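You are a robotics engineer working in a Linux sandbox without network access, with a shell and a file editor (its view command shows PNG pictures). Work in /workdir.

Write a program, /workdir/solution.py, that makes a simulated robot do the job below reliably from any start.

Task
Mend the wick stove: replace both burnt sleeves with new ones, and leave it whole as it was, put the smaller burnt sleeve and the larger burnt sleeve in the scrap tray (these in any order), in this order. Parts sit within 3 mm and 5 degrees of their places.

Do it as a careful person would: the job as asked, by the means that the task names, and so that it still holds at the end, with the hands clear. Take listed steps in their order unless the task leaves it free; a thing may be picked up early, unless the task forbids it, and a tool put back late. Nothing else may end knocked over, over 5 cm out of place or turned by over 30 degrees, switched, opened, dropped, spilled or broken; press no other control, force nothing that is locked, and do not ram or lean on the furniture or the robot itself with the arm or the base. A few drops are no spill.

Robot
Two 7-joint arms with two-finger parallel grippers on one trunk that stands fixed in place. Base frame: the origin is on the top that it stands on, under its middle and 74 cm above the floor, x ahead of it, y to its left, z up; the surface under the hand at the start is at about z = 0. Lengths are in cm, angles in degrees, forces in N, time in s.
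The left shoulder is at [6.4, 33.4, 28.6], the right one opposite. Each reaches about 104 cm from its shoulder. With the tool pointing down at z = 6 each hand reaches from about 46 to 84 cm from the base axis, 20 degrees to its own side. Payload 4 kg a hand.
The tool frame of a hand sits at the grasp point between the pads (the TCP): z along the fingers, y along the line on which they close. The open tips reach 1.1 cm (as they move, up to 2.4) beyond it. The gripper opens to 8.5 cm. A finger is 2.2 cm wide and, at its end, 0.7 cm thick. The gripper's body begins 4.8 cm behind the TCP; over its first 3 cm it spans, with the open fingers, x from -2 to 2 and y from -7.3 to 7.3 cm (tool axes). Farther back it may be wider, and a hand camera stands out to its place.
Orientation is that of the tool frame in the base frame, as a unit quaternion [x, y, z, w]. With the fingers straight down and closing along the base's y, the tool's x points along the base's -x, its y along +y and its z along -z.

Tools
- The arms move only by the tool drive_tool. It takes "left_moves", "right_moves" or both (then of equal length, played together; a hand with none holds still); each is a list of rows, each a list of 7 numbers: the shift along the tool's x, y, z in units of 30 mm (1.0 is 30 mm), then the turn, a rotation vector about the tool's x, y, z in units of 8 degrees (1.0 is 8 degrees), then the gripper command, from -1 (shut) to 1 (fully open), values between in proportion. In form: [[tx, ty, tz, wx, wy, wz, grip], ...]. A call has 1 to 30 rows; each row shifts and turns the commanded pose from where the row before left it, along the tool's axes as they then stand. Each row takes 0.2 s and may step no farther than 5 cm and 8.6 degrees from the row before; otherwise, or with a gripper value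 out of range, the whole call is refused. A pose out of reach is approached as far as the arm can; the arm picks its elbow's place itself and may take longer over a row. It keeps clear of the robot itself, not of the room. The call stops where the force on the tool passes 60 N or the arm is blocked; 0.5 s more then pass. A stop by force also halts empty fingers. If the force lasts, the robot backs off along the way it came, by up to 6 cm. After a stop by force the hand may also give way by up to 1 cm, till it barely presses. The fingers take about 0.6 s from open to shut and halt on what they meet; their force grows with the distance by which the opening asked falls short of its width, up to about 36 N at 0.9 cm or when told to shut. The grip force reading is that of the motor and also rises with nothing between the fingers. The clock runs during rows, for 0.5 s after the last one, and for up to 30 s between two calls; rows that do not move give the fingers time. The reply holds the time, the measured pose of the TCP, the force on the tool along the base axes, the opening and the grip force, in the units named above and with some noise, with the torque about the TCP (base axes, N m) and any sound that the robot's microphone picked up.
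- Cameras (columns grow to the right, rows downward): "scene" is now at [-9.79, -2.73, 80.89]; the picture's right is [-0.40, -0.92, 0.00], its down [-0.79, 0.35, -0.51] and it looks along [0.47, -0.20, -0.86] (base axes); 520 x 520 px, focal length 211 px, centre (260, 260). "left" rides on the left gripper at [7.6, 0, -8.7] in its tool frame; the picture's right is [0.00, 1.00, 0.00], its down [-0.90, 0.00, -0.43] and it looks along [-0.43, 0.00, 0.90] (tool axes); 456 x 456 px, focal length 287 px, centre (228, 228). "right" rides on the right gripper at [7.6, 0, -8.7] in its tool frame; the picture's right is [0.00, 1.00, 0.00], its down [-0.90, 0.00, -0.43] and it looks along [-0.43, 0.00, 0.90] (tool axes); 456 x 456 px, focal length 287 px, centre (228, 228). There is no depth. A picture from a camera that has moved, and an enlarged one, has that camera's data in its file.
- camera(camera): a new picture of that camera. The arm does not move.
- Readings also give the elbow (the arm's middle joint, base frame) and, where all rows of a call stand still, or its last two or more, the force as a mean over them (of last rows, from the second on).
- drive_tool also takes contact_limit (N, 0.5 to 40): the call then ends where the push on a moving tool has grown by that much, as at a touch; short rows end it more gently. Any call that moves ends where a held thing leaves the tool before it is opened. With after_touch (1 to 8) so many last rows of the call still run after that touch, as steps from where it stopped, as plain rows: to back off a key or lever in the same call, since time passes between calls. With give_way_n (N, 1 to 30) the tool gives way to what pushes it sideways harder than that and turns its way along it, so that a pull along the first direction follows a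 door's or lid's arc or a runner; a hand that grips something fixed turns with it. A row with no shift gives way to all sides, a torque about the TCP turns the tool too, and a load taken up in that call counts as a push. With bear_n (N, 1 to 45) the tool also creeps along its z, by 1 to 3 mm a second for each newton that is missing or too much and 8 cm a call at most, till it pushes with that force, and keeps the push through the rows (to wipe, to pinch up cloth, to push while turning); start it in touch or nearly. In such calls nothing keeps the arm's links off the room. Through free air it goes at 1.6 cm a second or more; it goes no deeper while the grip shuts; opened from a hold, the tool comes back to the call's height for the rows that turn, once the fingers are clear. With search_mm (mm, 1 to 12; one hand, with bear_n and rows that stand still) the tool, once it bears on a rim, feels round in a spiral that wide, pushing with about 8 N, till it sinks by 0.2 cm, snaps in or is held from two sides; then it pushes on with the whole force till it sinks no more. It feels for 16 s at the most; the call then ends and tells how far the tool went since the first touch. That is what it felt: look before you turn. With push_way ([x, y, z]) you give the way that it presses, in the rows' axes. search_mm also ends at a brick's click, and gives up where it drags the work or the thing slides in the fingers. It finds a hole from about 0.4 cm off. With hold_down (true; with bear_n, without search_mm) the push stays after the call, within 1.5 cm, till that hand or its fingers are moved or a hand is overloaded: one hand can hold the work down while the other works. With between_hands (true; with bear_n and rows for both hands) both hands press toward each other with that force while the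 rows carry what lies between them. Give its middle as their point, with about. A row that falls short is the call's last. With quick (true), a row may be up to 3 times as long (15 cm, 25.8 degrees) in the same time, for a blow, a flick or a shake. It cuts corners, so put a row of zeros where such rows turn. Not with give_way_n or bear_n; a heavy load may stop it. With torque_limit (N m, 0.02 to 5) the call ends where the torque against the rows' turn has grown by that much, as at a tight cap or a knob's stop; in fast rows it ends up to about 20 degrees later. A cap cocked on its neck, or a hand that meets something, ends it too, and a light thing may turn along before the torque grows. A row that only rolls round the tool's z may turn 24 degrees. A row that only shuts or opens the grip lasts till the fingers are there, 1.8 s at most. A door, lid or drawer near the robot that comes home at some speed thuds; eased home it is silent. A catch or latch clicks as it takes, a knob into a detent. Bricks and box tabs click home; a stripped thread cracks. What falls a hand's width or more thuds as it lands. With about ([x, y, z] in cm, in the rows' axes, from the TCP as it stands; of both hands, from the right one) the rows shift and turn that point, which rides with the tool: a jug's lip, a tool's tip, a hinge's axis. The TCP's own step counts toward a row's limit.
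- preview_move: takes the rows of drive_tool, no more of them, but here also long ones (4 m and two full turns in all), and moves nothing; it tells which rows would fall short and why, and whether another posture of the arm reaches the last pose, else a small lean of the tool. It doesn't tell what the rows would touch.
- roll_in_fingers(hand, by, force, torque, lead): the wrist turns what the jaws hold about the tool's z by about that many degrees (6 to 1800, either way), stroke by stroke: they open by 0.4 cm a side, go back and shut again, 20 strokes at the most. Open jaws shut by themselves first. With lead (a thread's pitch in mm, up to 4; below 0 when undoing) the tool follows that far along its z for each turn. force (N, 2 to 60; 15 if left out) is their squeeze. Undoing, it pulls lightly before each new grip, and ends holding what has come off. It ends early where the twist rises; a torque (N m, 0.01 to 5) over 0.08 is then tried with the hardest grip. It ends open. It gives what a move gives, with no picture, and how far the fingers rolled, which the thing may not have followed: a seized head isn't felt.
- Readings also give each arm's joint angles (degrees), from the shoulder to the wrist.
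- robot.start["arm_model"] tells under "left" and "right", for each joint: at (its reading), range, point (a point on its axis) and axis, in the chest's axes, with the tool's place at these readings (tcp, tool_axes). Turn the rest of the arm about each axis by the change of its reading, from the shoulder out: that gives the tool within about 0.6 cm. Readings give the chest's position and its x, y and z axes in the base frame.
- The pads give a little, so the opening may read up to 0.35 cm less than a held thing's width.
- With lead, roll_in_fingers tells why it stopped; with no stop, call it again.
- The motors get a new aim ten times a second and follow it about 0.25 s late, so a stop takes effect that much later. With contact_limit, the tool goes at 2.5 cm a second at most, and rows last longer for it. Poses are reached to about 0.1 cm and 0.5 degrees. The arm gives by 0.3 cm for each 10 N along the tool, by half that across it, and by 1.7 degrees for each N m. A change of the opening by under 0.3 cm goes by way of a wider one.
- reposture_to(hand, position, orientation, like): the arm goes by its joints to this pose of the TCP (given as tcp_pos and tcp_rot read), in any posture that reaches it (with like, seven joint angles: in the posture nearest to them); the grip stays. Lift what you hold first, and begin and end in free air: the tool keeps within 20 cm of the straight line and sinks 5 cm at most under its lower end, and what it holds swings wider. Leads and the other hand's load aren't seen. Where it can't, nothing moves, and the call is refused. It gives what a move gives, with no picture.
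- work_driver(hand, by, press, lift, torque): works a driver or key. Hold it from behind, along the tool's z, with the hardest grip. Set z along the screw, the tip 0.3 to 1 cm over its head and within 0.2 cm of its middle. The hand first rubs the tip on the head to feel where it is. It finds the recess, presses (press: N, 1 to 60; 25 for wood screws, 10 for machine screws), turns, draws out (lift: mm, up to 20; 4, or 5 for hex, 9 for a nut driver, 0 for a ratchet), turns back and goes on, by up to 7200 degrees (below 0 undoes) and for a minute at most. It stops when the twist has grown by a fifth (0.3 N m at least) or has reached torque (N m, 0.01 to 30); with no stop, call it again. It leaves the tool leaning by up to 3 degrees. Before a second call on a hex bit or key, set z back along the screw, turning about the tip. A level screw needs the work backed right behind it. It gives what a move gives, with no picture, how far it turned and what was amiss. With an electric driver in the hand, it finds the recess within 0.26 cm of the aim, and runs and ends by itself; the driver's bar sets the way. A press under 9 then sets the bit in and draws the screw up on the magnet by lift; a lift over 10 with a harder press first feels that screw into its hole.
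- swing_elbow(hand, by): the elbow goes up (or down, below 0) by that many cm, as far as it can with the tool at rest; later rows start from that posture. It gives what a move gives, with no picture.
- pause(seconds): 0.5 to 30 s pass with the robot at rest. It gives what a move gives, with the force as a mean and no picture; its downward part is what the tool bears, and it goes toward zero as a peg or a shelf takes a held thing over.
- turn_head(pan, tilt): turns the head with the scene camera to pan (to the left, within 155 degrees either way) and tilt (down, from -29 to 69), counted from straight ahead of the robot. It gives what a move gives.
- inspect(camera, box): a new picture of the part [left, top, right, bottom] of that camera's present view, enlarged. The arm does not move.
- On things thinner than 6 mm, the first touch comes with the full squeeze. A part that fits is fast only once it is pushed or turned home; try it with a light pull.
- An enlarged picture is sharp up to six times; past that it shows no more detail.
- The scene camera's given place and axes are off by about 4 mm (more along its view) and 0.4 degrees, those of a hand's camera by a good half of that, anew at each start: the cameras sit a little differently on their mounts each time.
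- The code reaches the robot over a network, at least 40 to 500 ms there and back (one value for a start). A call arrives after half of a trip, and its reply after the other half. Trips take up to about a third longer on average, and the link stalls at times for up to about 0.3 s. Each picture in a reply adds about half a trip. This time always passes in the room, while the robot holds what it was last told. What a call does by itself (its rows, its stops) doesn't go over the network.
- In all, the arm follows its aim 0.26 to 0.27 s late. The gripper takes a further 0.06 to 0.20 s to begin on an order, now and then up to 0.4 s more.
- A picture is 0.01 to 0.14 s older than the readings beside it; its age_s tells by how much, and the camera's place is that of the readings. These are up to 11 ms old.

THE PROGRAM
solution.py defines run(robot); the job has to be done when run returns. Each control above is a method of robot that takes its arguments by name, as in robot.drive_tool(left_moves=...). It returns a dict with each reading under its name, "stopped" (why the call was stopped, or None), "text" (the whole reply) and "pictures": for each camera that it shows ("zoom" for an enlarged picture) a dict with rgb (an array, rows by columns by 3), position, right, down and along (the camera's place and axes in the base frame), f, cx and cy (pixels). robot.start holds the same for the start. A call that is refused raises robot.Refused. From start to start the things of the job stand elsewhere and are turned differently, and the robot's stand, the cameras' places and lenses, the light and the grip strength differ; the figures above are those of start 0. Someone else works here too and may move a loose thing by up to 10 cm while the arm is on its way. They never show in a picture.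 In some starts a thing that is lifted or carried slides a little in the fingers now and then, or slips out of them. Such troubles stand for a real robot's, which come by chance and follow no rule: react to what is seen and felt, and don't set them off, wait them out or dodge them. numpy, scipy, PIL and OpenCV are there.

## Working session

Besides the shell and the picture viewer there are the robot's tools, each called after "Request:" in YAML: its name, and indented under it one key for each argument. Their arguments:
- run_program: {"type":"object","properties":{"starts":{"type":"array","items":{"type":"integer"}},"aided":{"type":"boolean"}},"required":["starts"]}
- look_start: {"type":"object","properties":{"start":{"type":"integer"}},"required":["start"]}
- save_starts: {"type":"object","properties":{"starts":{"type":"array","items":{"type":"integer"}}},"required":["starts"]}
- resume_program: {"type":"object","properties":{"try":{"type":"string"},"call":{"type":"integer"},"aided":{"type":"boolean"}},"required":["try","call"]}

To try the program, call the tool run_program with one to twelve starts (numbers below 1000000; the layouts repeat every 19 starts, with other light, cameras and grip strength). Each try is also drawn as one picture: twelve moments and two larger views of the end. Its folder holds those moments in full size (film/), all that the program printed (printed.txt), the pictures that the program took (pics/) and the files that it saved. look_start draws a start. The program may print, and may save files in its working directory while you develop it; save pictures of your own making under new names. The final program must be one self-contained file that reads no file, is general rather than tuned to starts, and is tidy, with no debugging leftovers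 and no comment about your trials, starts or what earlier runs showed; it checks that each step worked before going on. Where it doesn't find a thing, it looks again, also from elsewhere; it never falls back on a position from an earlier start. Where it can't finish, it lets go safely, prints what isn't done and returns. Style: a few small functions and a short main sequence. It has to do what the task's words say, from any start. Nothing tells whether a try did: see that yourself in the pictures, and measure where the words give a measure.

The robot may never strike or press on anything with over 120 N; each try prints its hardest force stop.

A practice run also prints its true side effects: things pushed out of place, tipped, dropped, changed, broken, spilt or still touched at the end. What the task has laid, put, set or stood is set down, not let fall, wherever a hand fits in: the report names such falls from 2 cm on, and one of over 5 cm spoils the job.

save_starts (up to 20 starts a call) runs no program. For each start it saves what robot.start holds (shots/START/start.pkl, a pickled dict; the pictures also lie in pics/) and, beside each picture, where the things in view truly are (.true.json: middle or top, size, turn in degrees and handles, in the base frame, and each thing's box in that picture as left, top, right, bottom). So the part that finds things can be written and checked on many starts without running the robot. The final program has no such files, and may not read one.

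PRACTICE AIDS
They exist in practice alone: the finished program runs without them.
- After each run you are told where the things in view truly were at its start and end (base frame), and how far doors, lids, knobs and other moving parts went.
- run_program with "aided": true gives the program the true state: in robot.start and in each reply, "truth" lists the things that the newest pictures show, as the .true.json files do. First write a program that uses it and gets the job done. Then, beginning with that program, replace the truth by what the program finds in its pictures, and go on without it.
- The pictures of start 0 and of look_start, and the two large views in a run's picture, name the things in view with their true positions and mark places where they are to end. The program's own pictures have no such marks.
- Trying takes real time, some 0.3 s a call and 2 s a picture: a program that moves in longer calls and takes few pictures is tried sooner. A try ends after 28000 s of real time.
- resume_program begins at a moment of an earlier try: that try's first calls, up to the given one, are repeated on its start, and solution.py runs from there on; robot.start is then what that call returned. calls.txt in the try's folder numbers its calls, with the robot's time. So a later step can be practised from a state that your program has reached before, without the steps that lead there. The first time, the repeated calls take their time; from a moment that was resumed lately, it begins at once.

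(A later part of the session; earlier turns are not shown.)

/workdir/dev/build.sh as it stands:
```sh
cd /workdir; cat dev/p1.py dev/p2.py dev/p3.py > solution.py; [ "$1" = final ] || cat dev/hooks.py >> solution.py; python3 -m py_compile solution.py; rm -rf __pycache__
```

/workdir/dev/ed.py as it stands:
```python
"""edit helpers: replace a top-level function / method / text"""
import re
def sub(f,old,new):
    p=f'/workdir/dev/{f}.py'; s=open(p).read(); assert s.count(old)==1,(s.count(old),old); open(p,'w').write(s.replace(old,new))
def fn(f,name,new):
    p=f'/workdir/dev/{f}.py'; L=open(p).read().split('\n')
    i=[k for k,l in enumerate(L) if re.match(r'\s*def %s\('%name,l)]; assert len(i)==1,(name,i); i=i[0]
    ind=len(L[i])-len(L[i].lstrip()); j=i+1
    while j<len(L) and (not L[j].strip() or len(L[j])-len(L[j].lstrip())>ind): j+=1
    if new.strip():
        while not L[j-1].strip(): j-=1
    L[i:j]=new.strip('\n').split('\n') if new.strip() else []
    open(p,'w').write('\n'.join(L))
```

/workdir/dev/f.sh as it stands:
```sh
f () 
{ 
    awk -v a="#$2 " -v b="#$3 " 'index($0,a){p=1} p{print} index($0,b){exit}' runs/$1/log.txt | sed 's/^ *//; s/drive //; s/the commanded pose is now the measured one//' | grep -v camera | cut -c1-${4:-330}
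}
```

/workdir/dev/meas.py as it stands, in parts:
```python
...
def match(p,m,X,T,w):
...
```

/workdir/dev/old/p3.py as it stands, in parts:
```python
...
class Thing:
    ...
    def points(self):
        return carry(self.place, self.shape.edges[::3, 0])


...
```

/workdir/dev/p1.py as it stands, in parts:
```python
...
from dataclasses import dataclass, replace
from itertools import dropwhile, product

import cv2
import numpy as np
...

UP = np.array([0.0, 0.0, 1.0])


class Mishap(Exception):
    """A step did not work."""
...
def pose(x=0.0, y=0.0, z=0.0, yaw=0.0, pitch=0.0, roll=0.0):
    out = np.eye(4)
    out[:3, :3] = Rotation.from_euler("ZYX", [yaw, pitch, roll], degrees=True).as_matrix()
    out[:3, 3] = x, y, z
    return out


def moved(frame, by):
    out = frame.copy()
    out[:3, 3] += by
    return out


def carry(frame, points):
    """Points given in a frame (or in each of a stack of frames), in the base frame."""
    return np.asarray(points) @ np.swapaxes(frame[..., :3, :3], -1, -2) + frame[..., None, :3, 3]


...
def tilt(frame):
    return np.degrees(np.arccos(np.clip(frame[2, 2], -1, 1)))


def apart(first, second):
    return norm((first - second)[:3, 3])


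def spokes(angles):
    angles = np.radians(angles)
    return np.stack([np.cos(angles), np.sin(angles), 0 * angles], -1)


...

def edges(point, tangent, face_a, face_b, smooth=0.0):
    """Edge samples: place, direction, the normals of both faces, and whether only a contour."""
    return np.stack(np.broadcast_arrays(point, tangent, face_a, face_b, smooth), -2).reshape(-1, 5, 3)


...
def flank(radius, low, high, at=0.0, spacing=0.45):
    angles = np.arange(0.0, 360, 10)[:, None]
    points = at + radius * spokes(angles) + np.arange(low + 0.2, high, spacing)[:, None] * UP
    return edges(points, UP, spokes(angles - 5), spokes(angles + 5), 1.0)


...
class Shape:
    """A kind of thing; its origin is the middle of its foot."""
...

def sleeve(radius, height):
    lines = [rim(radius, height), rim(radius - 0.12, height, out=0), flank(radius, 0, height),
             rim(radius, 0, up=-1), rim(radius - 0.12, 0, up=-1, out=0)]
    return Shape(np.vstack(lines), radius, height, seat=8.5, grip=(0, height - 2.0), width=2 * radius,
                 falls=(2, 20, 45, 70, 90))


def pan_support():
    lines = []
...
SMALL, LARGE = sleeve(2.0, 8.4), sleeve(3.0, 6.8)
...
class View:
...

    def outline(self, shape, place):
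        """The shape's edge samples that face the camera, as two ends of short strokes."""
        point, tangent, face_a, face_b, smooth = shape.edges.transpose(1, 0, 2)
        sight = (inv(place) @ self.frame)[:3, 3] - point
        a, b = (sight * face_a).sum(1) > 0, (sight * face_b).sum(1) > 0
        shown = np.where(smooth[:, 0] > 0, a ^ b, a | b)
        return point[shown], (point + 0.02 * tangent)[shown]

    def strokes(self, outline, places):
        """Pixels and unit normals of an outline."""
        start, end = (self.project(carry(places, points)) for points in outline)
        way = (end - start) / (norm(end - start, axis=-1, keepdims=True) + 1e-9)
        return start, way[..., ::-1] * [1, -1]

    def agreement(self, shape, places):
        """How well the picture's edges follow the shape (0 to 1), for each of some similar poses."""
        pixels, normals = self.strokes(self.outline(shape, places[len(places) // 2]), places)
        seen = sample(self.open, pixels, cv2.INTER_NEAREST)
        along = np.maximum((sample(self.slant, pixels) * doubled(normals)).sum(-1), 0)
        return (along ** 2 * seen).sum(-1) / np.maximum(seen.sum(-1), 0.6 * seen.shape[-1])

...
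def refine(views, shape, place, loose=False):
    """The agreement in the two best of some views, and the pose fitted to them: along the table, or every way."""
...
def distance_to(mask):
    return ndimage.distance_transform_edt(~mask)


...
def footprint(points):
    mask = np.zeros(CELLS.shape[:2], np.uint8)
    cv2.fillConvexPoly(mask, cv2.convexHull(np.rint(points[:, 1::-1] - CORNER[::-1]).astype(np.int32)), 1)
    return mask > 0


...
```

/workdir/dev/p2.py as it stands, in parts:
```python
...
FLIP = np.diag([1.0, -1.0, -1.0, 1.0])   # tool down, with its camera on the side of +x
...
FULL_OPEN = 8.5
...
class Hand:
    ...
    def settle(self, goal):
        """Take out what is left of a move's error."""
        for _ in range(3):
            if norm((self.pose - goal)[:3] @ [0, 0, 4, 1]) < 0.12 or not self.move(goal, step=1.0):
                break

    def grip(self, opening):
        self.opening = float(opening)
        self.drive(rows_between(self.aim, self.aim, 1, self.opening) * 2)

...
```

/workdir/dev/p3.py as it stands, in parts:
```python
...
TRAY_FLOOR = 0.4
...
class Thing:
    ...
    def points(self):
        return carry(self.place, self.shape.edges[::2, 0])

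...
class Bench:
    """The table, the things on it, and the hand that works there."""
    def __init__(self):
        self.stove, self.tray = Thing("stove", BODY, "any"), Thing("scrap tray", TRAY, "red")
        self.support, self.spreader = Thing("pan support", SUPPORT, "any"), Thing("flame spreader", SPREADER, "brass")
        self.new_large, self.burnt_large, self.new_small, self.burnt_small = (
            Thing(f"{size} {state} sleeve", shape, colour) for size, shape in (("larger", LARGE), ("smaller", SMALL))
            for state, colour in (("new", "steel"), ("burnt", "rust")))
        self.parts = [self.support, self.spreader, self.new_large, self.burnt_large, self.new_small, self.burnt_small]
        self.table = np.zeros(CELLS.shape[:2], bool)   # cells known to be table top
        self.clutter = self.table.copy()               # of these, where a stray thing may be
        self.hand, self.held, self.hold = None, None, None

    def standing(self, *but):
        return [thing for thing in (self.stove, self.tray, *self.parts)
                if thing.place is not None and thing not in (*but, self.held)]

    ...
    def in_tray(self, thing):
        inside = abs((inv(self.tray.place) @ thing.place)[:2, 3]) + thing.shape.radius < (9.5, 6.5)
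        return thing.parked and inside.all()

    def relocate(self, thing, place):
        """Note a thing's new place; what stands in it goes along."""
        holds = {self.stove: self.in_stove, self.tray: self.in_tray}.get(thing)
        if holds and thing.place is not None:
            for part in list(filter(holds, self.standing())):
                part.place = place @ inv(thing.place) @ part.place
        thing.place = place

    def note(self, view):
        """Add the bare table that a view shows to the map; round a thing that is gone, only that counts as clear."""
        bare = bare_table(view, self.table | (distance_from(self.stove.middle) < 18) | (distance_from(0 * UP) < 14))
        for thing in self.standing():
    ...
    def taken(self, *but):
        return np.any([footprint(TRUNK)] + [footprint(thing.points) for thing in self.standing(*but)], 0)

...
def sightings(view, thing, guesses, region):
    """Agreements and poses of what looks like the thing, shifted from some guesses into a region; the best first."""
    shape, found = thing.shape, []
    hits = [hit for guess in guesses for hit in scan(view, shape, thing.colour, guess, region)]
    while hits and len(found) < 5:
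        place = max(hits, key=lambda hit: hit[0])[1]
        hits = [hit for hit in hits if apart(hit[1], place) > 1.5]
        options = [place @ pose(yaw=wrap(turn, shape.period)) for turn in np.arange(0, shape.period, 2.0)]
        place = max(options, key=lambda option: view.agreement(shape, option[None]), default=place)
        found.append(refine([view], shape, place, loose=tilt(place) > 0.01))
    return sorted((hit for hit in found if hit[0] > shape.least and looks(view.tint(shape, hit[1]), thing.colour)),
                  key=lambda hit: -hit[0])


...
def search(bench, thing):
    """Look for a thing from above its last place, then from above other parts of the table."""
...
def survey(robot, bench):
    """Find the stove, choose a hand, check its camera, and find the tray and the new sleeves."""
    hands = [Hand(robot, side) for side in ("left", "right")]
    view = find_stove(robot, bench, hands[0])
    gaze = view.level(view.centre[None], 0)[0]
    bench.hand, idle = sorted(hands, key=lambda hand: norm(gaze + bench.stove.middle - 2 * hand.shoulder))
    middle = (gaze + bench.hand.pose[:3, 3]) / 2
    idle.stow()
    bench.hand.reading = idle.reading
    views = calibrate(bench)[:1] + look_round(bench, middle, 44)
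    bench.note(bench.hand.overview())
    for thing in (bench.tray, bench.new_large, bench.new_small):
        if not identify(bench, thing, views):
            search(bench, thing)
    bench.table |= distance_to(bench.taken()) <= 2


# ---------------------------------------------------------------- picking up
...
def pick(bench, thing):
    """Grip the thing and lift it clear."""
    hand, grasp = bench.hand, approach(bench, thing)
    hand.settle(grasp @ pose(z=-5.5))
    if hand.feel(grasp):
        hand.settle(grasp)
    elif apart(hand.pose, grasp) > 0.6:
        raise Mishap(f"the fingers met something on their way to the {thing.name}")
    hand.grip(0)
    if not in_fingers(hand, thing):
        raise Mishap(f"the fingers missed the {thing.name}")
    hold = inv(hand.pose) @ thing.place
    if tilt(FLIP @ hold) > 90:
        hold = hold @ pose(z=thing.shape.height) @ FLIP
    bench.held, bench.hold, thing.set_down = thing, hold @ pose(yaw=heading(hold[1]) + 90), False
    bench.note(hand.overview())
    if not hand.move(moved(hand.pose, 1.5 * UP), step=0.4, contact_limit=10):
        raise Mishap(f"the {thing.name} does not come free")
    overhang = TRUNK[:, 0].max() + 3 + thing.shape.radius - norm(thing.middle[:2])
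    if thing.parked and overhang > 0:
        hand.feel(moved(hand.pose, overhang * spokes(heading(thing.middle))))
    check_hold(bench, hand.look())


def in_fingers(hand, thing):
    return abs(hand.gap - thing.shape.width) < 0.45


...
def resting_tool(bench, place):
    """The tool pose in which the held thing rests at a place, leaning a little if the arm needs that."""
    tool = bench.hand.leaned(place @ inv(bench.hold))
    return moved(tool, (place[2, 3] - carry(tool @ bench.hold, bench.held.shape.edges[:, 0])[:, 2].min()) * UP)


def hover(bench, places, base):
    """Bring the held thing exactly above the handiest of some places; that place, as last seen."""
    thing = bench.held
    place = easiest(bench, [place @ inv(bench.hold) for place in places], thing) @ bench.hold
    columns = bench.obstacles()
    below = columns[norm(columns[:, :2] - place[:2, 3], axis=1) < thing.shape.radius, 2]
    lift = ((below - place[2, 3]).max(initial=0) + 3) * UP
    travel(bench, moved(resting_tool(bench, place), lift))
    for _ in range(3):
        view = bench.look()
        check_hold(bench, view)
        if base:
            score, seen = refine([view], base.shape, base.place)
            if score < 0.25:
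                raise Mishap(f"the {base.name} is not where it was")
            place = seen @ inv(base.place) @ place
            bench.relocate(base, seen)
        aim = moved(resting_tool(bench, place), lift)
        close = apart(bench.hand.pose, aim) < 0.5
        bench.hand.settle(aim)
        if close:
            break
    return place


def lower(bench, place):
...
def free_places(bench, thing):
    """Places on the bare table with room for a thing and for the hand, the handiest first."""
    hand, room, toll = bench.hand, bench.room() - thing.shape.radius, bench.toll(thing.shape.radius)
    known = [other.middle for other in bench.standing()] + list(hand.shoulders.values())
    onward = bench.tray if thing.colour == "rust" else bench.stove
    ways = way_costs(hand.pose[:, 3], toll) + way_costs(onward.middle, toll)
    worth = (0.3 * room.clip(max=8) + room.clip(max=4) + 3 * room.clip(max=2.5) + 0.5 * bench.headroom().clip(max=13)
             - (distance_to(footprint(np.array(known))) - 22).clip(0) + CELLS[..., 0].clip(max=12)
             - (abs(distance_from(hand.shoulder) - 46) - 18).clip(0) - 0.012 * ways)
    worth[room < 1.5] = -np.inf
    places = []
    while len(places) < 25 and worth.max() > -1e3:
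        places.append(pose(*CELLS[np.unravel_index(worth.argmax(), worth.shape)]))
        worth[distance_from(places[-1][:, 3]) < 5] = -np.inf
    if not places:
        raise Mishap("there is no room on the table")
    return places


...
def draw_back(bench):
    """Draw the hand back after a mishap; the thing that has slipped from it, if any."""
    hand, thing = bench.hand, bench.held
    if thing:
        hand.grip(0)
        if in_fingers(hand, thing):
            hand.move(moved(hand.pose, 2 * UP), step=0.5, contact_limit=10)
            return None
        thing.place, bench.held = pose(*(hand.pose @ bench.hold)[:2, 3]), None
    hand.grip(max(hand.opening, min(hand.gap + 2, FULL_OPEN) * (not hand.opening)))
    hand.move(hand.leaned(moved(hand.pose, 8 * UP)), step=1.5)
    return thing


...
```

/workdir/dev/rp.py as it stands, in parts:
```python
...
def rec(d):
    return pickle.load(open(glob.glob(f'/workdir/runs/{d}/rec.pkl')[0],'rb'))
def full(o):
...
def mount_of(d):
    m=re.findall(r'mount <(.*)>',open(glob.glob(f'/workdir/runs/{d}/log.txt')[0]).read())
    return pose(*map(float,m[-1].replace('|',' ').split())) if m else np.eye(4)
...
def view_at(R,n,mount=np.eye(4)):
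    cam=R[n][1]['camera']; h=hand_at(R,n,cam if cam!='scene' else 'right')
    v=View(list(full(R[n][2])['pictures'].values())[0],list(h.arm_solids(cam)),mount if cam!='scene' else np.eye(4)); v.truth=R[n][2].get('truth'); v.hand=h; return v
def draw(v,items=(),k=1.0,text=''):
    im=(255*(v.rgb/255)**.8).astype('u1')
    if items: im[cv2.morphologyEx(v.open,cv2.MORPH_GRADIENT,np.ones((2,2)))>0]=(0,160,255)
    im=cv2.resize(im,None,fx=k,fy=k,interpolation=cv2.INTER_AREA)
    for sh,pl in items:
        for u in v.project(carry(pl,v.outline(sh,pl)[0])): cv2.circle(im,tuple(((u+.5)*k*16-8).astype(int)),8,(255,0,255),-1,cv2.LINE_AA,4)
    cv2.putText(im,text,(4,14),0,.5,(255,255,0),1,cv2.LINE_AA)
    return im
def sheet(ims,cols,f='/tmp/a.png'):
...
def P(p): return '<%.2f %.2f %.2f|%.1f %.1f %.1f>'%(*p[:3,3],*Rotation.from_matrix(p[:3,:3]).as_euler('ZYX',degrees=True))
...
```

View /tmp/a.png

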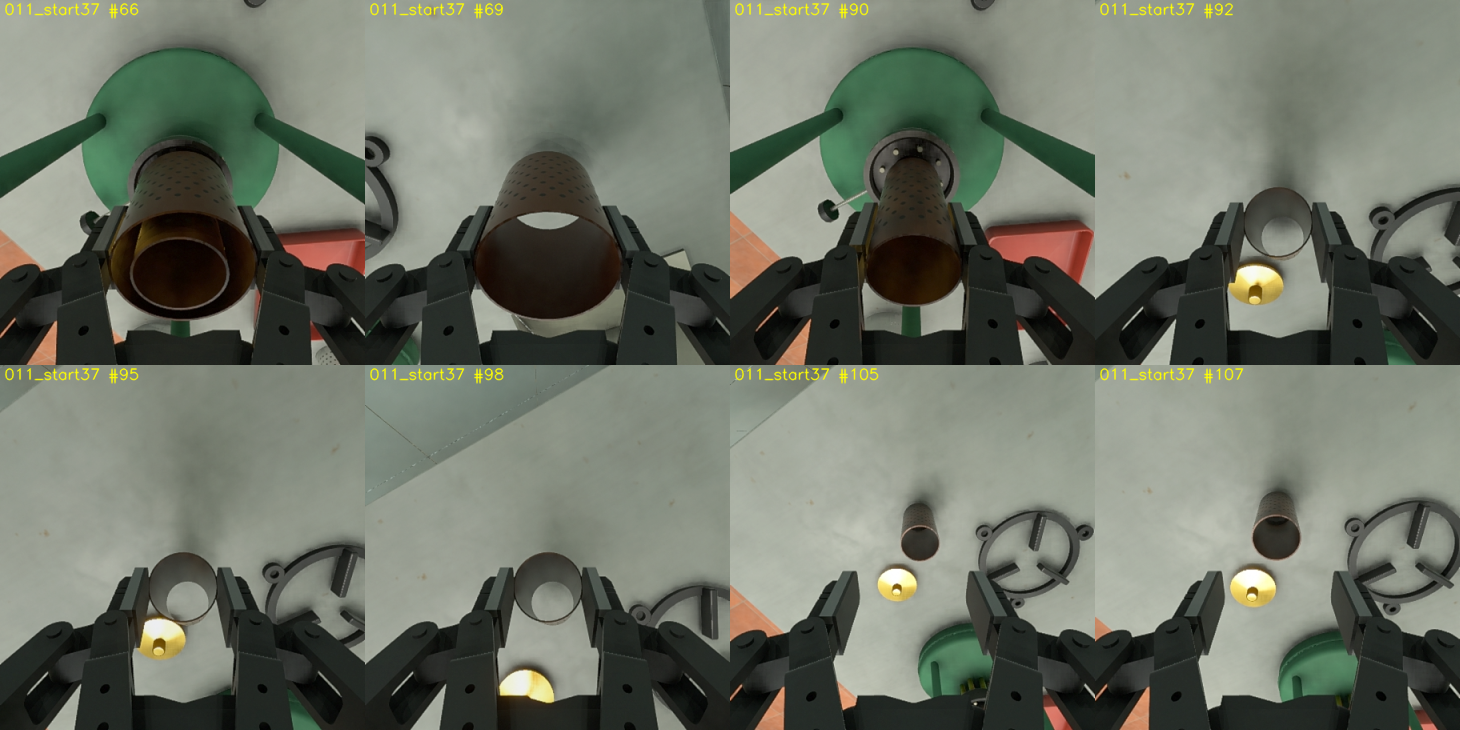

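```bash
cd /workdir; cat > /tmp/t.py <<'E'
import sys; sys.path.insert(0,'/workdir/dev')
from rp import *
d='011_start37'; R=rec(d); M=mount_of(d)
hold=FLIP@pose(-.06,-.04,-6.33); ims=[]
for n in (92,95,98):
    v=view_at(R,n,M); t=time.time(); hits=[]
    for pitch in range(-66,67,3):
        sl=np.array([v.hand.pose@pose(z=1,pitch=pitch)@moved(hold,(x,0,z-1)) for x in np.linspace(-1.2,1.2,13) for z in np.linspace(-.6,4.2,25)])
        s=v.agreement(SMALL,sl); hits.append((s.max(),sl[s.argmax()]))
    hits.sort(key=lambda h:-h[0]); f=[refine([v],SMALL,h[1],loose=True) for h in hits[:5]]
    print(n,round(time.time()-t,1))
    for h,g in zip(hits,f): print('  %.2f'%h[0],P(FLIP@inv(v.hand.pose)@h[1]),'%.2f'%g[0],P(FLIP@inv(v.hand.pose)@g[1]),carry(g[1],[4.2*UP])[0].round(1),round(tilt(g[1])))
    ims.append(draw(v,[(SMALL,max(f,key=lambda h:h[0])[1])],k=3)[600:1000,550:1000])
    if n==95: ims.append(draw(v,[(SMALL,v.hand.pose@FLIP@pose(-4.18,-.01,-9.47,.2,26.6,.3))],k=3)[600:1000,550:1000])
sheet(ims,4)
E
python3 /tmp/t.py
```

```text
92 1.3
  0.81 <-5.21 -0.04 -8.75|-0.0 36.0 -0.0> 0.81 <-5.39 -0.12 -8.81|0.1 36.5 -0.3> [62.4 54.3  4. ] 36
  0.80 <-6.22 -0.04 -7.98|-0.0 45.0 0.0> 0.81 <-6.16 0.10 -8.04|0.3 44.1 1.4> [62.  54.3  4.4] 44
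  0.80 <-4.11 -0.04 -9.38|-0.0 27.0 0.0> 0.85 <-4.15 0.18 -9.47|-0.4 26.7 1.5> [63.  54.6  3.7] 26
  0.74 <-4.64 -0.04 -9.32|-0.0 30.0 -0.0> 0.79 <-4.46 0.12 -9.37|-0.3 28.9 1.1> [62.8 54.5  3.8] 28
  0.70 <-5.61 -0.04 -8.46|-0.0 39.0 0.0> 0.80 <-5.78 -0.21 -8.48|0.3 40.1 -0.8> [62.2 54.2  4.2] 40
95 1.4
  0.82 <-5.61 -0.04 -8.46|0.0 39.0 -0.0> 0.79 <-5.86 -0.25 -8.42|0.4 40.5 -1.2> [62.1 54.   6.8] 36
  0.80 <-4.54 -0.04 -9.15|0.0 30.0 0.0> 0.78 <-4.47 0.18 -9.36|-0.4 28.7 1.4> [62.8 54.4  6.4] 24
  0.73 <-6.22 -0.04 -7.98|0.0 45.0 -0.0> 0.71 <-6.18 0.23 -8.02|-3.8 44.1 -0.7> [61.9 54.2  7. ] 39
  0.72 <-5.21 -0.04 -8.75|-0.0 36.0 -0.0> 0.79 <-5.45 -0.13 -8.79|0.1 36.7 -0.5> [62.3 54.1  6.6] 32
  0.70 <-3.93 -0.04 -9.68|0.0 24.0 0.0> 0.85 <-4.11 0.13 -9.47|-0.3 26.1 1.2> [63.  54.4  6.4] 21
98 1.4
  0.87 <-5.86 -0.04 -8.01|0.0 42.0 0.0> 0.86 <-6.09 -0.28 -8.11|0.2 42.8 -1.3> [63.9 54.6  7.4] 16
  0.85 <-5.61 -0.04 -8.46|0.0 39.0 0.0> 0.85 <-5.84 -0.21 -8.40|0.1 40.2 -1.0> [64.  54.6  7.3] 13
  0.84 <-4.54 -0.04 -9.15|0.0 30.0 0.0> 0.84 <-4.46 0.09 -9.30|-0.1 28.5 1.1> [64.8 55.   7.2] 2
  0.83 <-5.07 -0.04 -9.07|0.0 33.0 0.0> 0.85 <-4.95 0.03 -9.07|-0.0 32.3 0.6> [64.5 54.9  7.2] 5
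  0.78 <-6.22 -0.04 -7.70|0.0 45.0 0.0> 0.89 <-6.20 0.07 -7.97|-2.2 44.0 -0.6> [63.8 54.7  7.4] 17
```

View /tmp/a.png

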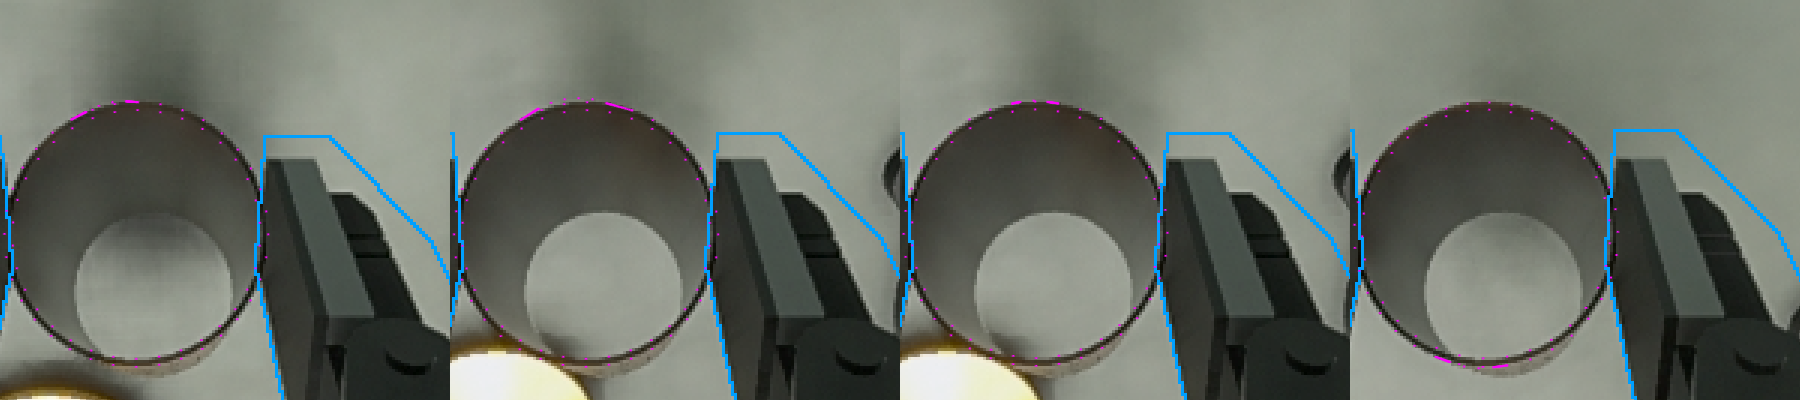

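```bash
cd /workdir; python3 - <<'E'
import sys; sys.path.insert(0,'/workdir/dev')
from ed import *
sub('p1','''def edges(point, tangent, face_a, face_b, smooth=0.0):
    """Edge samples: place, direction, the normals of both faces, and whether only a contour."""
    return np.stack(np.broadcast_arrays(point, tangent, face_a, face_b, smooth), -2).reshape(-1, 5, 3)
''','''SHARP, CONTOUR, INNER = range(3)   # kinds of edges


def edges(point, tangent, face_a, face_b, kind=SHARP):
    """Edge samples: place, direction, the normals of both faces, and kind."""
    return np.stack(np.broadcast_arrays(point, tangent, face_a, face_b, kind), -2).reshape(-1, 5, 3)
''')
fn('p1','rim','''
def rim(radius, z, up=1, out=1, at=0.0, kind=SHARP):
    """A round edge between a flat face (up or down) and a wall (facing out or in)."""
    angles = np.linspace(0, 360, int(12 + 12 * radius), endpoint=False)
    return edges(at + radius * spokes(angles) + z * UP, spokes(angles + 90), up * UP, out * spokes(angles), kind)
''')
sub('p1','spokes(angles + 5), 1.0)','spokes(angles + 5), CONTOUR)')
fn('p1','sleeve','''
def sleeve(radius, height):
    lines, bore = [flank(radius, 0, height)], radius - 0.12
    for z, up in ((height, 1), (0, -1)):
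        lines += [rim(radius, z, up), rim(bore, z, up, 0), rim(bore, z, -up * 2 * bore / height, -1, kind=INNER)]
    return Shape(np.vstack(lines), radius, height, seat=8.5, grip=(0, height - 2.0), width=2 * radius,
                 falls=(2, 20, 45, 70, 90))
''')
fn('p1','outline','''
    def outline(self, shape, place):
        """The shape's edge samples that face the camera or show through a tube, as two ends of short strokes."""
        point, tangent, face_a, face_b, kind = shape.edges.transpose(1, 0, 2)
        sight = (inv(place) @ self.frame)[:3, 3] - point
        a, b = (sight * face_a).sum(1), (sight * face_b).sum(1)
        through = a.clip(0) * b > (sight[:, :2] ** 2).sum(1)
        shown = np.choose(kind[:, 0].astype(int), [np.maximum(a, b) > 0, a * b < 0, through])
        return point[shown], (point + 0.02 * tangent)[shown]
''')
sub('p3','self.shape.edges[::2, 0]','self.shape.edges[::3, 0]')
E
python3 /tmp/t.py
```

```text
92 1.4
  0.67 <-4.11 -0.04 -9.38|-0.0 27.0 0.0> 0.70 <-4.15 -0.08 -9.48|0.6 26.6 0.2> [63.  54.5  3.7] 26
  0.59 <-6.22 -0.04 -7.98|-0.0 45.0 0.0> 0.80 <-6.24 -0.48 -7.94|2.1 45.1 -1.4> [62.1 54.1  4.5] 45
  0.55 <-3.93 -0.04 -9.68|-0.0 24.0 -0.0> 0.70 <-4.15 -0.13 -9.48|-0.2 26.6 -0.5> [63.  54.5  3.7] 26
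  0.55 <-5.33 -0.04 -8.91|-0.0 36.0 -0.0> 0.55 <-5.15 0.20 -8.99|-0.5 34.4 1.6> [62.5 54.5  3.9] 34
  0.53 <-4.64 -0.04 -9.32|-0.0 30.0 -0.0> 0.57 <-4.58 -0.06 -9.32|-0.0 29.8 0.1> [62.8 54.5  3.8] 29
95 1.3
  0.59 <-3.93 -0.04 -9.68|0.0 24.0 0.0> 0.68 <-4.21 -0.18 -9.46|0.6 26.7 -0.6> [63.  54.2  6.3] 22
  0.58 <-6.22 -0.04 -7.98|0.0 45.0 -0.0> 0.61 <-6.32 0.14 -8.31|1.5 44.1 2.4> [61.8 54.1  6.7] 39
  0.57 <-5.61 -0.04 -8.46|0.0 39.0 -0.0> 0.57 <-5.71 0.48 -8.47|-1.0 39.5 3.0> [62.1 54.4  6.8] 35
  0.54 <-4.02 -0.04 -9.20|0.0 27.0 0.0> 0.67 <-4.23 0.12 -9.45|0.9 26.8 1.6> [62.9 54.4  6.3] 22
  0.52 <-4.54 -0.04 -9.15|0.0 30.0 0.0> 0.52 <-4.37 0.35 -9.38|-0.6 28.0 2.5> [62.8 54.5  6.4] 23
98 1.2
  0.61 <-6.22 -0.04 -7.70|0.0 45.0 0.0> 0.89 <-6.28 -0.46 -7.84|3.8 45.1 -0.1> [63.8 54.4  7.5] 18
  0.60 <-3.85 -0.04 -9.50|0.0 24.0 -0.0> 0.71 <-4.23 0.04 -9.40|1.1 26.7 1.2> [64.9 55.   7.3] 0
  0.60 <-4.38 -0.04 -9.46|-0.0 27.0 -0.0> 0.71 <-4.25 0.23 -9.38|0.1 27.0 2.1> [64.8 55.1  7.3] 2
  0.57 <-5.86 -0.04 -8.01|0.0 42.0 0.0> 0.79 <-6.21 -0.33 -7.97|1.4 44.1 -0.9> [63.8 54.5  7.4] 17
  0.56 <-4.54 -0.04 -9.15|0.0 30.0 0.0> 0.70 <-4.24 0.12 -9.39|-0.0 26.9 1.3> [64.9 55.   7.3] 1
```

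```bash
cd /workdir; python3 - <<'E'
import sys; sys.path.insert(0,'/workdir/dev')
from ed import *
sub('p1','''a * b < 0, through])
''','''a * b < 0, through])
        shown &= norm(np.cross(sight, tangent), axis=1) > 0.17 * norm(sight, axis=1)
''')
fn('p3','check_hold','''
def slides(bench, view, extent):
    """The likeliest poses of the held thing, had it slid and swung in the fingers to some extent."""
    shifts = np.array(list(product(np.arange(-1.2, 1.3, 0.2), [0], np.arange(-0.6, 1.5 + 0.6 * extent, 0.2))))
    hits = []
    for pitch, roll in product(range(-12 * extent, 12 * extent + 1, 3), range(1 - extent, extent, 2)):
        holds = np.array([moved(bench.hold, shift - UP) for shift in shifts])
        places = bench.hand.pose @ pose(z=1, pitch=pitch, roll=roll) @ holds
        scores = view.agreement(bench.held.shape, places)
        hits.append((scores.max(), places[scores.argmax()]))
    return [place for _, place in sorted(hits, key=score_of)[-4:]]


def check_hold(bench, view):
    """Feel that the thing is still in the fingers, and see how it sits there."""
    hand, thing = bench.hand, bench.held
    if not in_fingers(hand, thing):
        raise Mishap(f"the {thing.name} is not in the fingers")
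    found = [refine([view], thing.shape, hand.pose @ bench.hold, loose=True)]
    for extent in (1, 5):
        found += [refine([view], thing.shape, place, loose=True) for place in slides(bench, view, extent)]
        score, place = max(found, key=score_of)
        if score > thing.shape.sure:
            break
    if score < 0.3:
        raise Mishap(f"the {thing.name} sits badly in the fingers")
    bench.hold = inv(hand.pose) @ place
''')
sub('p1','from itertools import dropwhile, product\n','from itertools import dropwhile, product\nfrom operator import itemgetter\n')
sub('p1','UP = np.array([0.0, 0.0, 1.0])\n','UP = np.array([0.0, 0.0, 1.0])\nscore_of = itemgetter(0)\n')
p='/workdir/dev/p3.py'; s=open(p).read(); s=s.replace('key=lambda hit: hit[0]','key=score_of').replace('key=lambda hit: -hit[0]','key=score_of, reverse=True'); open(p,'w').write(s)
E
cat > dev/th.py <<'E'
"""offline check of check_hold against truth in recorded aided runs"""
import sys; sys.path.insert(0,'/workdir/dev')
from rp import *
out={}
for dd in sorted(glob.glob('/workdir/runs/'+sys.argv[1])):
    d=os.path.basename(dd)
    if not os.path.exists(dd+'/rec.pkl'): continue
    R=rec(d); M=mount_of(d); n=0; prev=None; last=None
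    for l in open(dd+'/log.txt'):
        m=re.match(r'\s*#(\d+) ',l)
        if m: n=int(m[1])
        if '> pick' in l: prev=None
        m=re.search(r'< check_hold None (.*?) <(.*?)> ([\d.]+) err \[(.*)\] tilt (\d+)',l)
        if not m: continue
        b=Bench(); b.held=[t for t in b.parts if t.name==m[1]][0]; old=FLIP@pose(*map(float,m[2].replace('|',' ').split()))
        v=view_at(R,n,M); b.hand=v.hand; b.hold=old if prev is None else prev
        true=carry(v.hand.pose@old,[b.held.shape.height/2*UP])[0]-np.array(m[4].split(),float)
        t=time.time(); check_hold(b,v); t=time.time()-t; prev=b.hold; pl=v.hand.pose@b.hold
        e=carry(pl,[b.held.shape.height/2*UP])[0]-true; s=v.agreement(b.held.shape,pl[None])[0]
        out.setdefault(m[1],[]).append([s,norm(e[:2]),abs(e[2]),abs(tilt(pl)-int(m[5])),t])
        if (norm(e)>.35 and 'support' not in m[1]) or abs(tilt(pl)-int(m[5]))>2.5 or t>1.5: print(d,n,m[1],P(FLIP@b.hold),'%.2f'%s,e.round(2),m[5],round(t,1))
for k,x in out.items(): x=np.array(x); print(k,len(x),'min score %.2f'%x[:,0].min(),'mean',x.mean(0).round(2),'max',x.max(0).round(2))
E
python3 dev/th.py '01[01]*'
```

```text
011_start11 65 larger burnt sleeve <0.50 0.11 -4.54|-0.9 -2.3 0.4> 0.67 [-0.21  0.36  0.19] 0 0.2
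011_start12 71 larger burnt sleeve <0.11 -0.01 -4.96|-0.6 -8.3 -0.2> 0.63 [ 0.05 -0.33 -0.2 ] 0 3.4
011_start12 112 smaller new sleeve <-0.06 -0.02 -6.43|-0.1 0.2 -0.5> 0.62 [-0.09  0.09  0.05] 0 3.0
011_start37 92 smaller burnt sleeve <-6.24 -0.49 -7.89|0.4 45.3 -2.7> 0.79 [-0.13 -0.06  0.01] 45 2.7
011_start37 118 smaller new sleeve <1.00 0.20 -6.14|0.7 -8.3 0.9> 0.61 [-0.26 -0.16  0.07] 0 2.5
pan support 20 min score 0.53 mean [0.65 0.95 0.03 0.28 0.47] max [0.73 1.08 0.06 0.64 0.63]
flame spreader 20 min score 0.68 mean [0.8  0.11 0.06 0.75 0.13] max [0.87 0.22 0.15 1.78 0.23]
larger burnt sleeve 17 min score 0.63 mean [0.82 0.15 0.06 0.91 0.39] max [0.95 0.42 0.2  8.26 3.42]
smaller burnt sleeve 23 min score 0.70 mean [0.83 0.1  0.05 0.31 0.27] max [0.91 0.19 0.12 0.6  2.65]
smaller new sleeve 11 min score 0.61 mean [0.71 0.13 0.07 0.4  0.63] max [0.8  0.31 0.11 2.26 3.03]
larger new sleeve 11 min score 0.68 mean [0.75 0.1  0.05 0.31 0.2 ] max [0.92 0.19 0.07 0.75 0.3 ]
```

```bash
cd /workdir; cat > /tmp/t.py <<'E'
import sys; sys.path.insert(0,'/workdir/dev')
from rp import *
ims=[];im2=[]
for d,n,sh,hs in (('011_start12',71,LARGE,[(.11,-.01,-4.96,-.6,-8.3,-.2),(-.05,0,-4.8)]),('011_start37',118,SMALL,[(1,.2,-6.14,.7,-8.3,.9),(.7,0,-6.35,0,-6,0)]),('011_start11',65,LARGE,[(.5,.11,-4.54,-.9,-2.3,.4),(0,0,-4.8)])):
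    R=rec(d); M=mount_of(d); v=view_at(R,n,M); print(P(v.hand.pose@FLIP))
    ims.append(draw(v,[],k=2)[250:850,200:712])
    for h in hs:
        s,p=refine([v],sh,v.hand.pose@FLIP@pose(*h),loose=True); print(d,'%.2f'%s,P(FLIP@inv(v.hand.pose)@p))
    im2.append(draw(v,[(sh,v.hand.pose@FLIP@pose(*hs[0]))],k=2)[250:850,200:712])
sheet(ims+im2,3)
E
python3 /tmp/t.py; . dev/f.sh; f 011_start12 64 76 200
```

```text
<11.96 -10.67 14.89|104.7 0.0 0.0>
011_start12 0.62 <0.11 -0.01 -4.97|-1.4 -8.4 0.0>
011_start12 0.61 <0.02 0.00 -4.80|0.3 -0.1 0.2>
<16.82 -4.04 7.79|179.9 6.2 -0.1>
011_start37 0.59 <1.00 0.21 -6.08|0.7 -7.8 1.3>
011_start37 0.58 <0.64 0.10 -6.38|0.0 -7.2 0.6>
<12.07 -10.57 14.83|104.7 -0.4 -0.1>
011_start11 0.65 <0.50 0.11 -4.54|-0.1 -2.3 0.3>
011_start11 0.66 <-0.06 0.04 -4.79|-0.9 0.3 -0.0>
#64 t 182.8 <11.98 -10.45 18.80|105.1 -0.1 -0.1> F 0 0 -1 gap 8.01 J 57 0 -18 132 0 48 30 
#65 t 183.8 <11.99 -10.60 18.77|105.1 -0.1 -0.1> F 0 0 0 gap 8.01 J 57 0 -18 132 0 48 30 
#66 t 186.8 <12.02 -10.70 13.27|104.7 0.0 0.0> F 0 0 0 gap 8.01 J 58 8 -18 138 5 34 25 3.5
#67 t 187.9 <11.98 -10.58 13.30|104.7 0.0 0.0> F 0 -1 1 gap 8.01 J 58 9 -18 138 5 34 24 
#68 t 189.9 <11.98 -10.58 13.30|104.7 0.0 0.0> F 0 0 0 gap 5.89 J 58 9 -18 138 5 34 24 
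#70 t 191.8 <11.96 -10.67 14.89|104.7 0.0 0.0> F 0 0 0 gap 5.89 J 57 6 -19 136 3 38 26 10
< check_hold None larger burnt sleeve <0.10 -0.02 -4.97|-0.3 -8.2 -0.2> 0.64 err [ 0.06 -0.34 -0.21] tilt 0
> set_aside  larger burnt sleeve
> travel  <51.59 -47.16 7.93|-14.6 8.2 -179.7>
#72 t 200.5 <51.55 -41.80 15.77|-4.8 7.8 0.2> F 0 0 -2 gap 5.89 J 6 36 26 88 -15 67 19 
#73 t 202.6 <51.55 -47.09 7.82|-14.4 8.3 -0.0> F -1 0 -1 gap 5.89 J -2 45 26 89 -20 59 19 
< check_hold None larger burnt sleeve <-0.08 0.04 -4.76|-0.9 0.2 0.2> 0.80 err [ 0.    0.01 -0.02] tilt 8
#75 t 204.4 <51.04 -46.96 7.78|-14.4 -0.3 -0.2> F -1 -1 -1 gap 5.89 J 0 40 26 100 -23 46 23 
```

View /tmp/a.png

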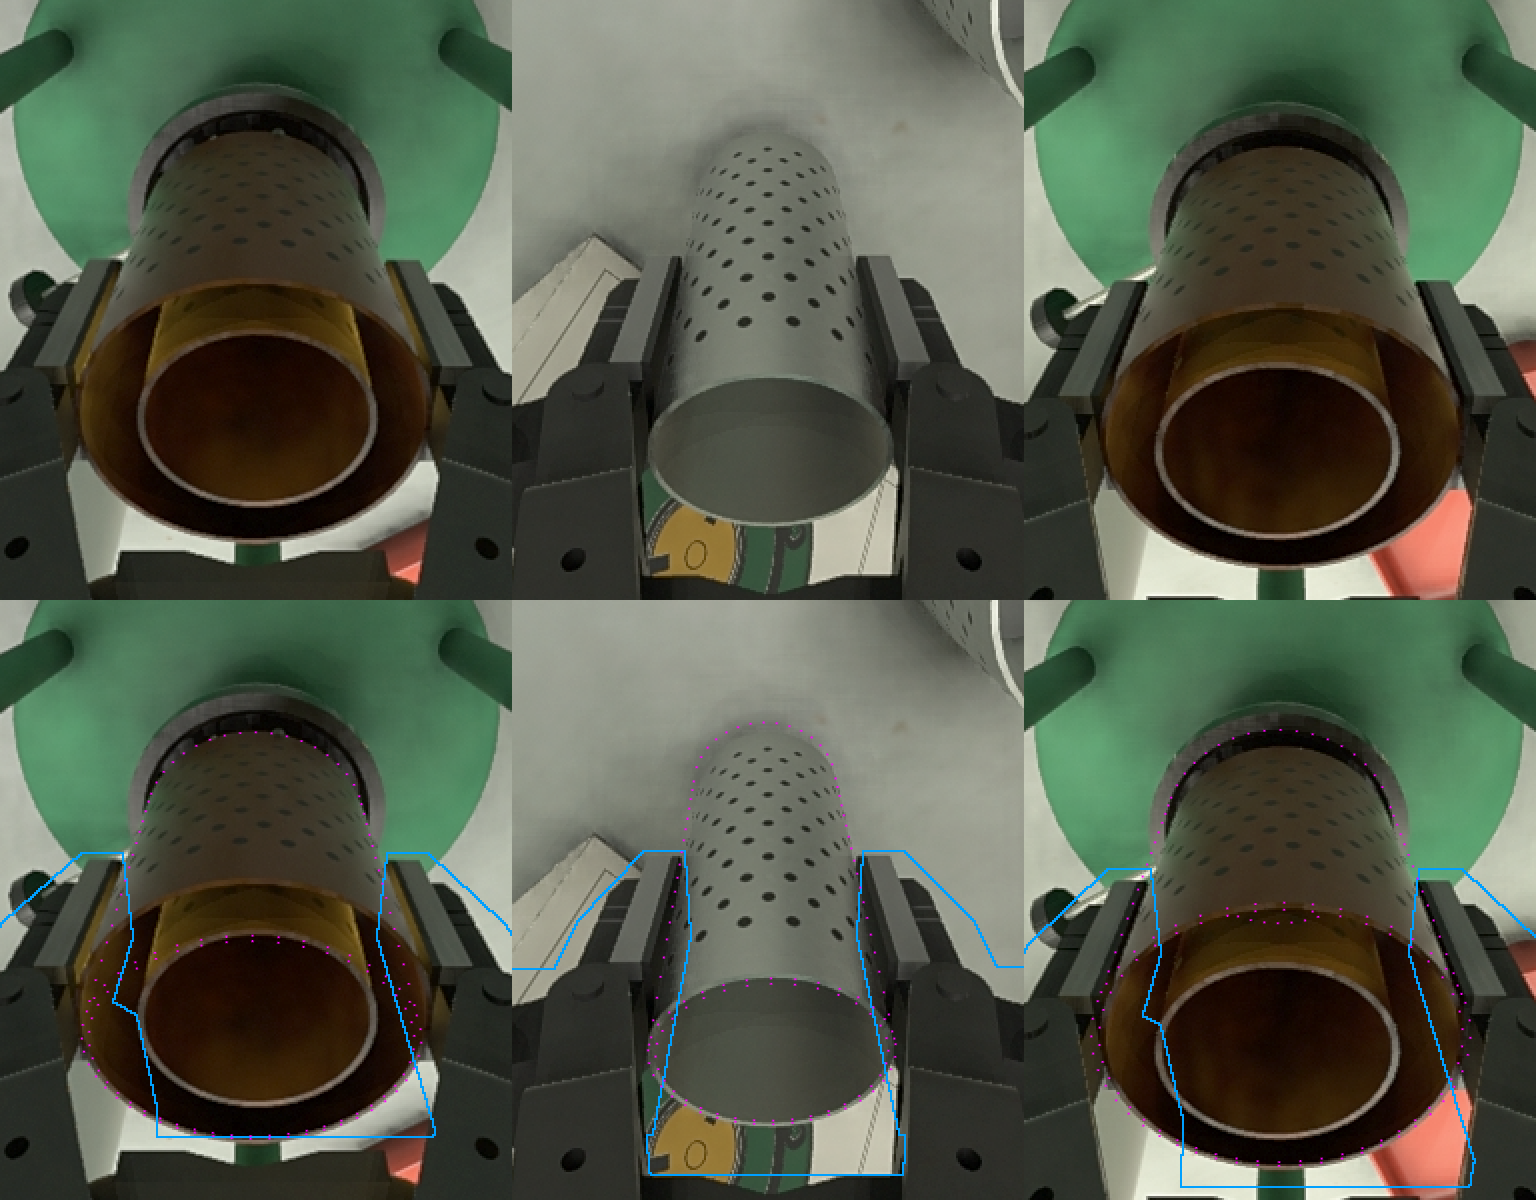

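```bash
cd /workdir; python3 - <<'E'
import sys; sys.path.insert(0,'/workdir/dev')
from ed import *
sub('p3','''    found = [refine([view], thing.shape, hand.pose @ bench.hold, loose=True)]
''','''    score, place = refine([view], thing.shape, hand.pose @ bench.hold, loose=True)
    found = [(score + 0.06, place)]
''')
sub('p3','if score < 0.3:\n        raise Mishap(f"the {thing.name} sits','if score < thing.shape.least:\n        raise Mishap(f"the {thing.name} sits')
sub('p3','''        self.hand, self.held''','''        self.core = self.table.copy()                  # and which lie between the robot and the things of the job
        self.hand, self.held''')
sub('p3','''    bench.table |= distance_to(bench.taken()) <= 2
''','''    bench.table |= distance_to(bench.taken()) <= 2
    bench.core = footprint(np.array([thing.middle for thing in bench.standing()] + [hand.shoulder for hand in hands]))
''')
sub('p3','''    known = [other.middle for other in bench.standing()] + list(hand.shoulders.values())
''','')
sub('p3','(distance_to(footprint(np.array(known))) - 22).clip(0)','(distance_to(bench.core) - 19).clip(0)')
sub('p3','''        thing.place = place

    def note''','''        thing.place = place
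        if thing in self.parts and thing.parked:
            thing.place = moved(place, (TRAY_FLOOR * self.in_tray(thing) - place[2, 3]) * UP)

    def note''')
sub('p3','''        aim = moved(resting_tool(bench, place), lift)
        close = apart(bench.hand.pose, aim) < 0.5
        bench.hand.settle(aim)
        if close:
            break
''','''        aim = moved(resting_tool(bench, place), lift)
        off = norm((bench.hand.pose - aim) @ [0, 0, -8, 1])
        if off > 3:
            raise Mishap(f"the {thing.name} has shifted on its way")
        bench.hand.settle(aim)
        if off < 0.6:
            break
''')
sub('p3','''    hand.grip(max(hand.opening, min(hand.gap + 2, FULL_OPEN) * (not hand.opening)))
''','''    hand.grip(hand.opening or min(hand.gap + 2, FULL_OPEN))
''')
E
python3 dev/th.py '011*'; sh dev/build.sh
```

```text
011_start12 71 larger burnt sleeve <0.11 -0.01 -4.96|-0.6 -8.3 -0.2> 0.63 [ 0.05 -0.33 -0.2 ] 0 0.1
011_start37 92 smaller burnt sleeve <-6.24 -0.49 -7.89|0.4 45.3 -2.7> 0.79 [-0.13 -0.06  0.01] 45 2.4
pan support 11 min score 0.60 mean [0.66 1.   0.03 0.33 0.39] max [0.72 1.08 0.06 0.67 0.51]
flame spreader 12 min score 0.66 mean [0.8  0.1  0.06 0.59 0.09] max [0.87 0.22 0.14 1.04 0.11]
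larger burnt sleeve 11 min score 0.63 mean [0.82 0.13 0.07 1.18 0.14] max [0.95 0.34 0.2  8.26 0.16]
smaller burnt sleeve 12 min score 0.65 mean [0.82 0.12 0.06 0.48 0.32] max [0.9  0.17 0.15 1.08 2.39]
smaller new sleeve 6 min score 0.59 mean [0.69 0.11 0.06 0.31 0.12] max [0.76 0.15 0.11 0.81 0.13]
larger new sleeve 7 min score 0.69 mean [0.74 0.1  0.05 0.37 0.13] max [0.78 0.19 0.08 0.76 0.15]
```

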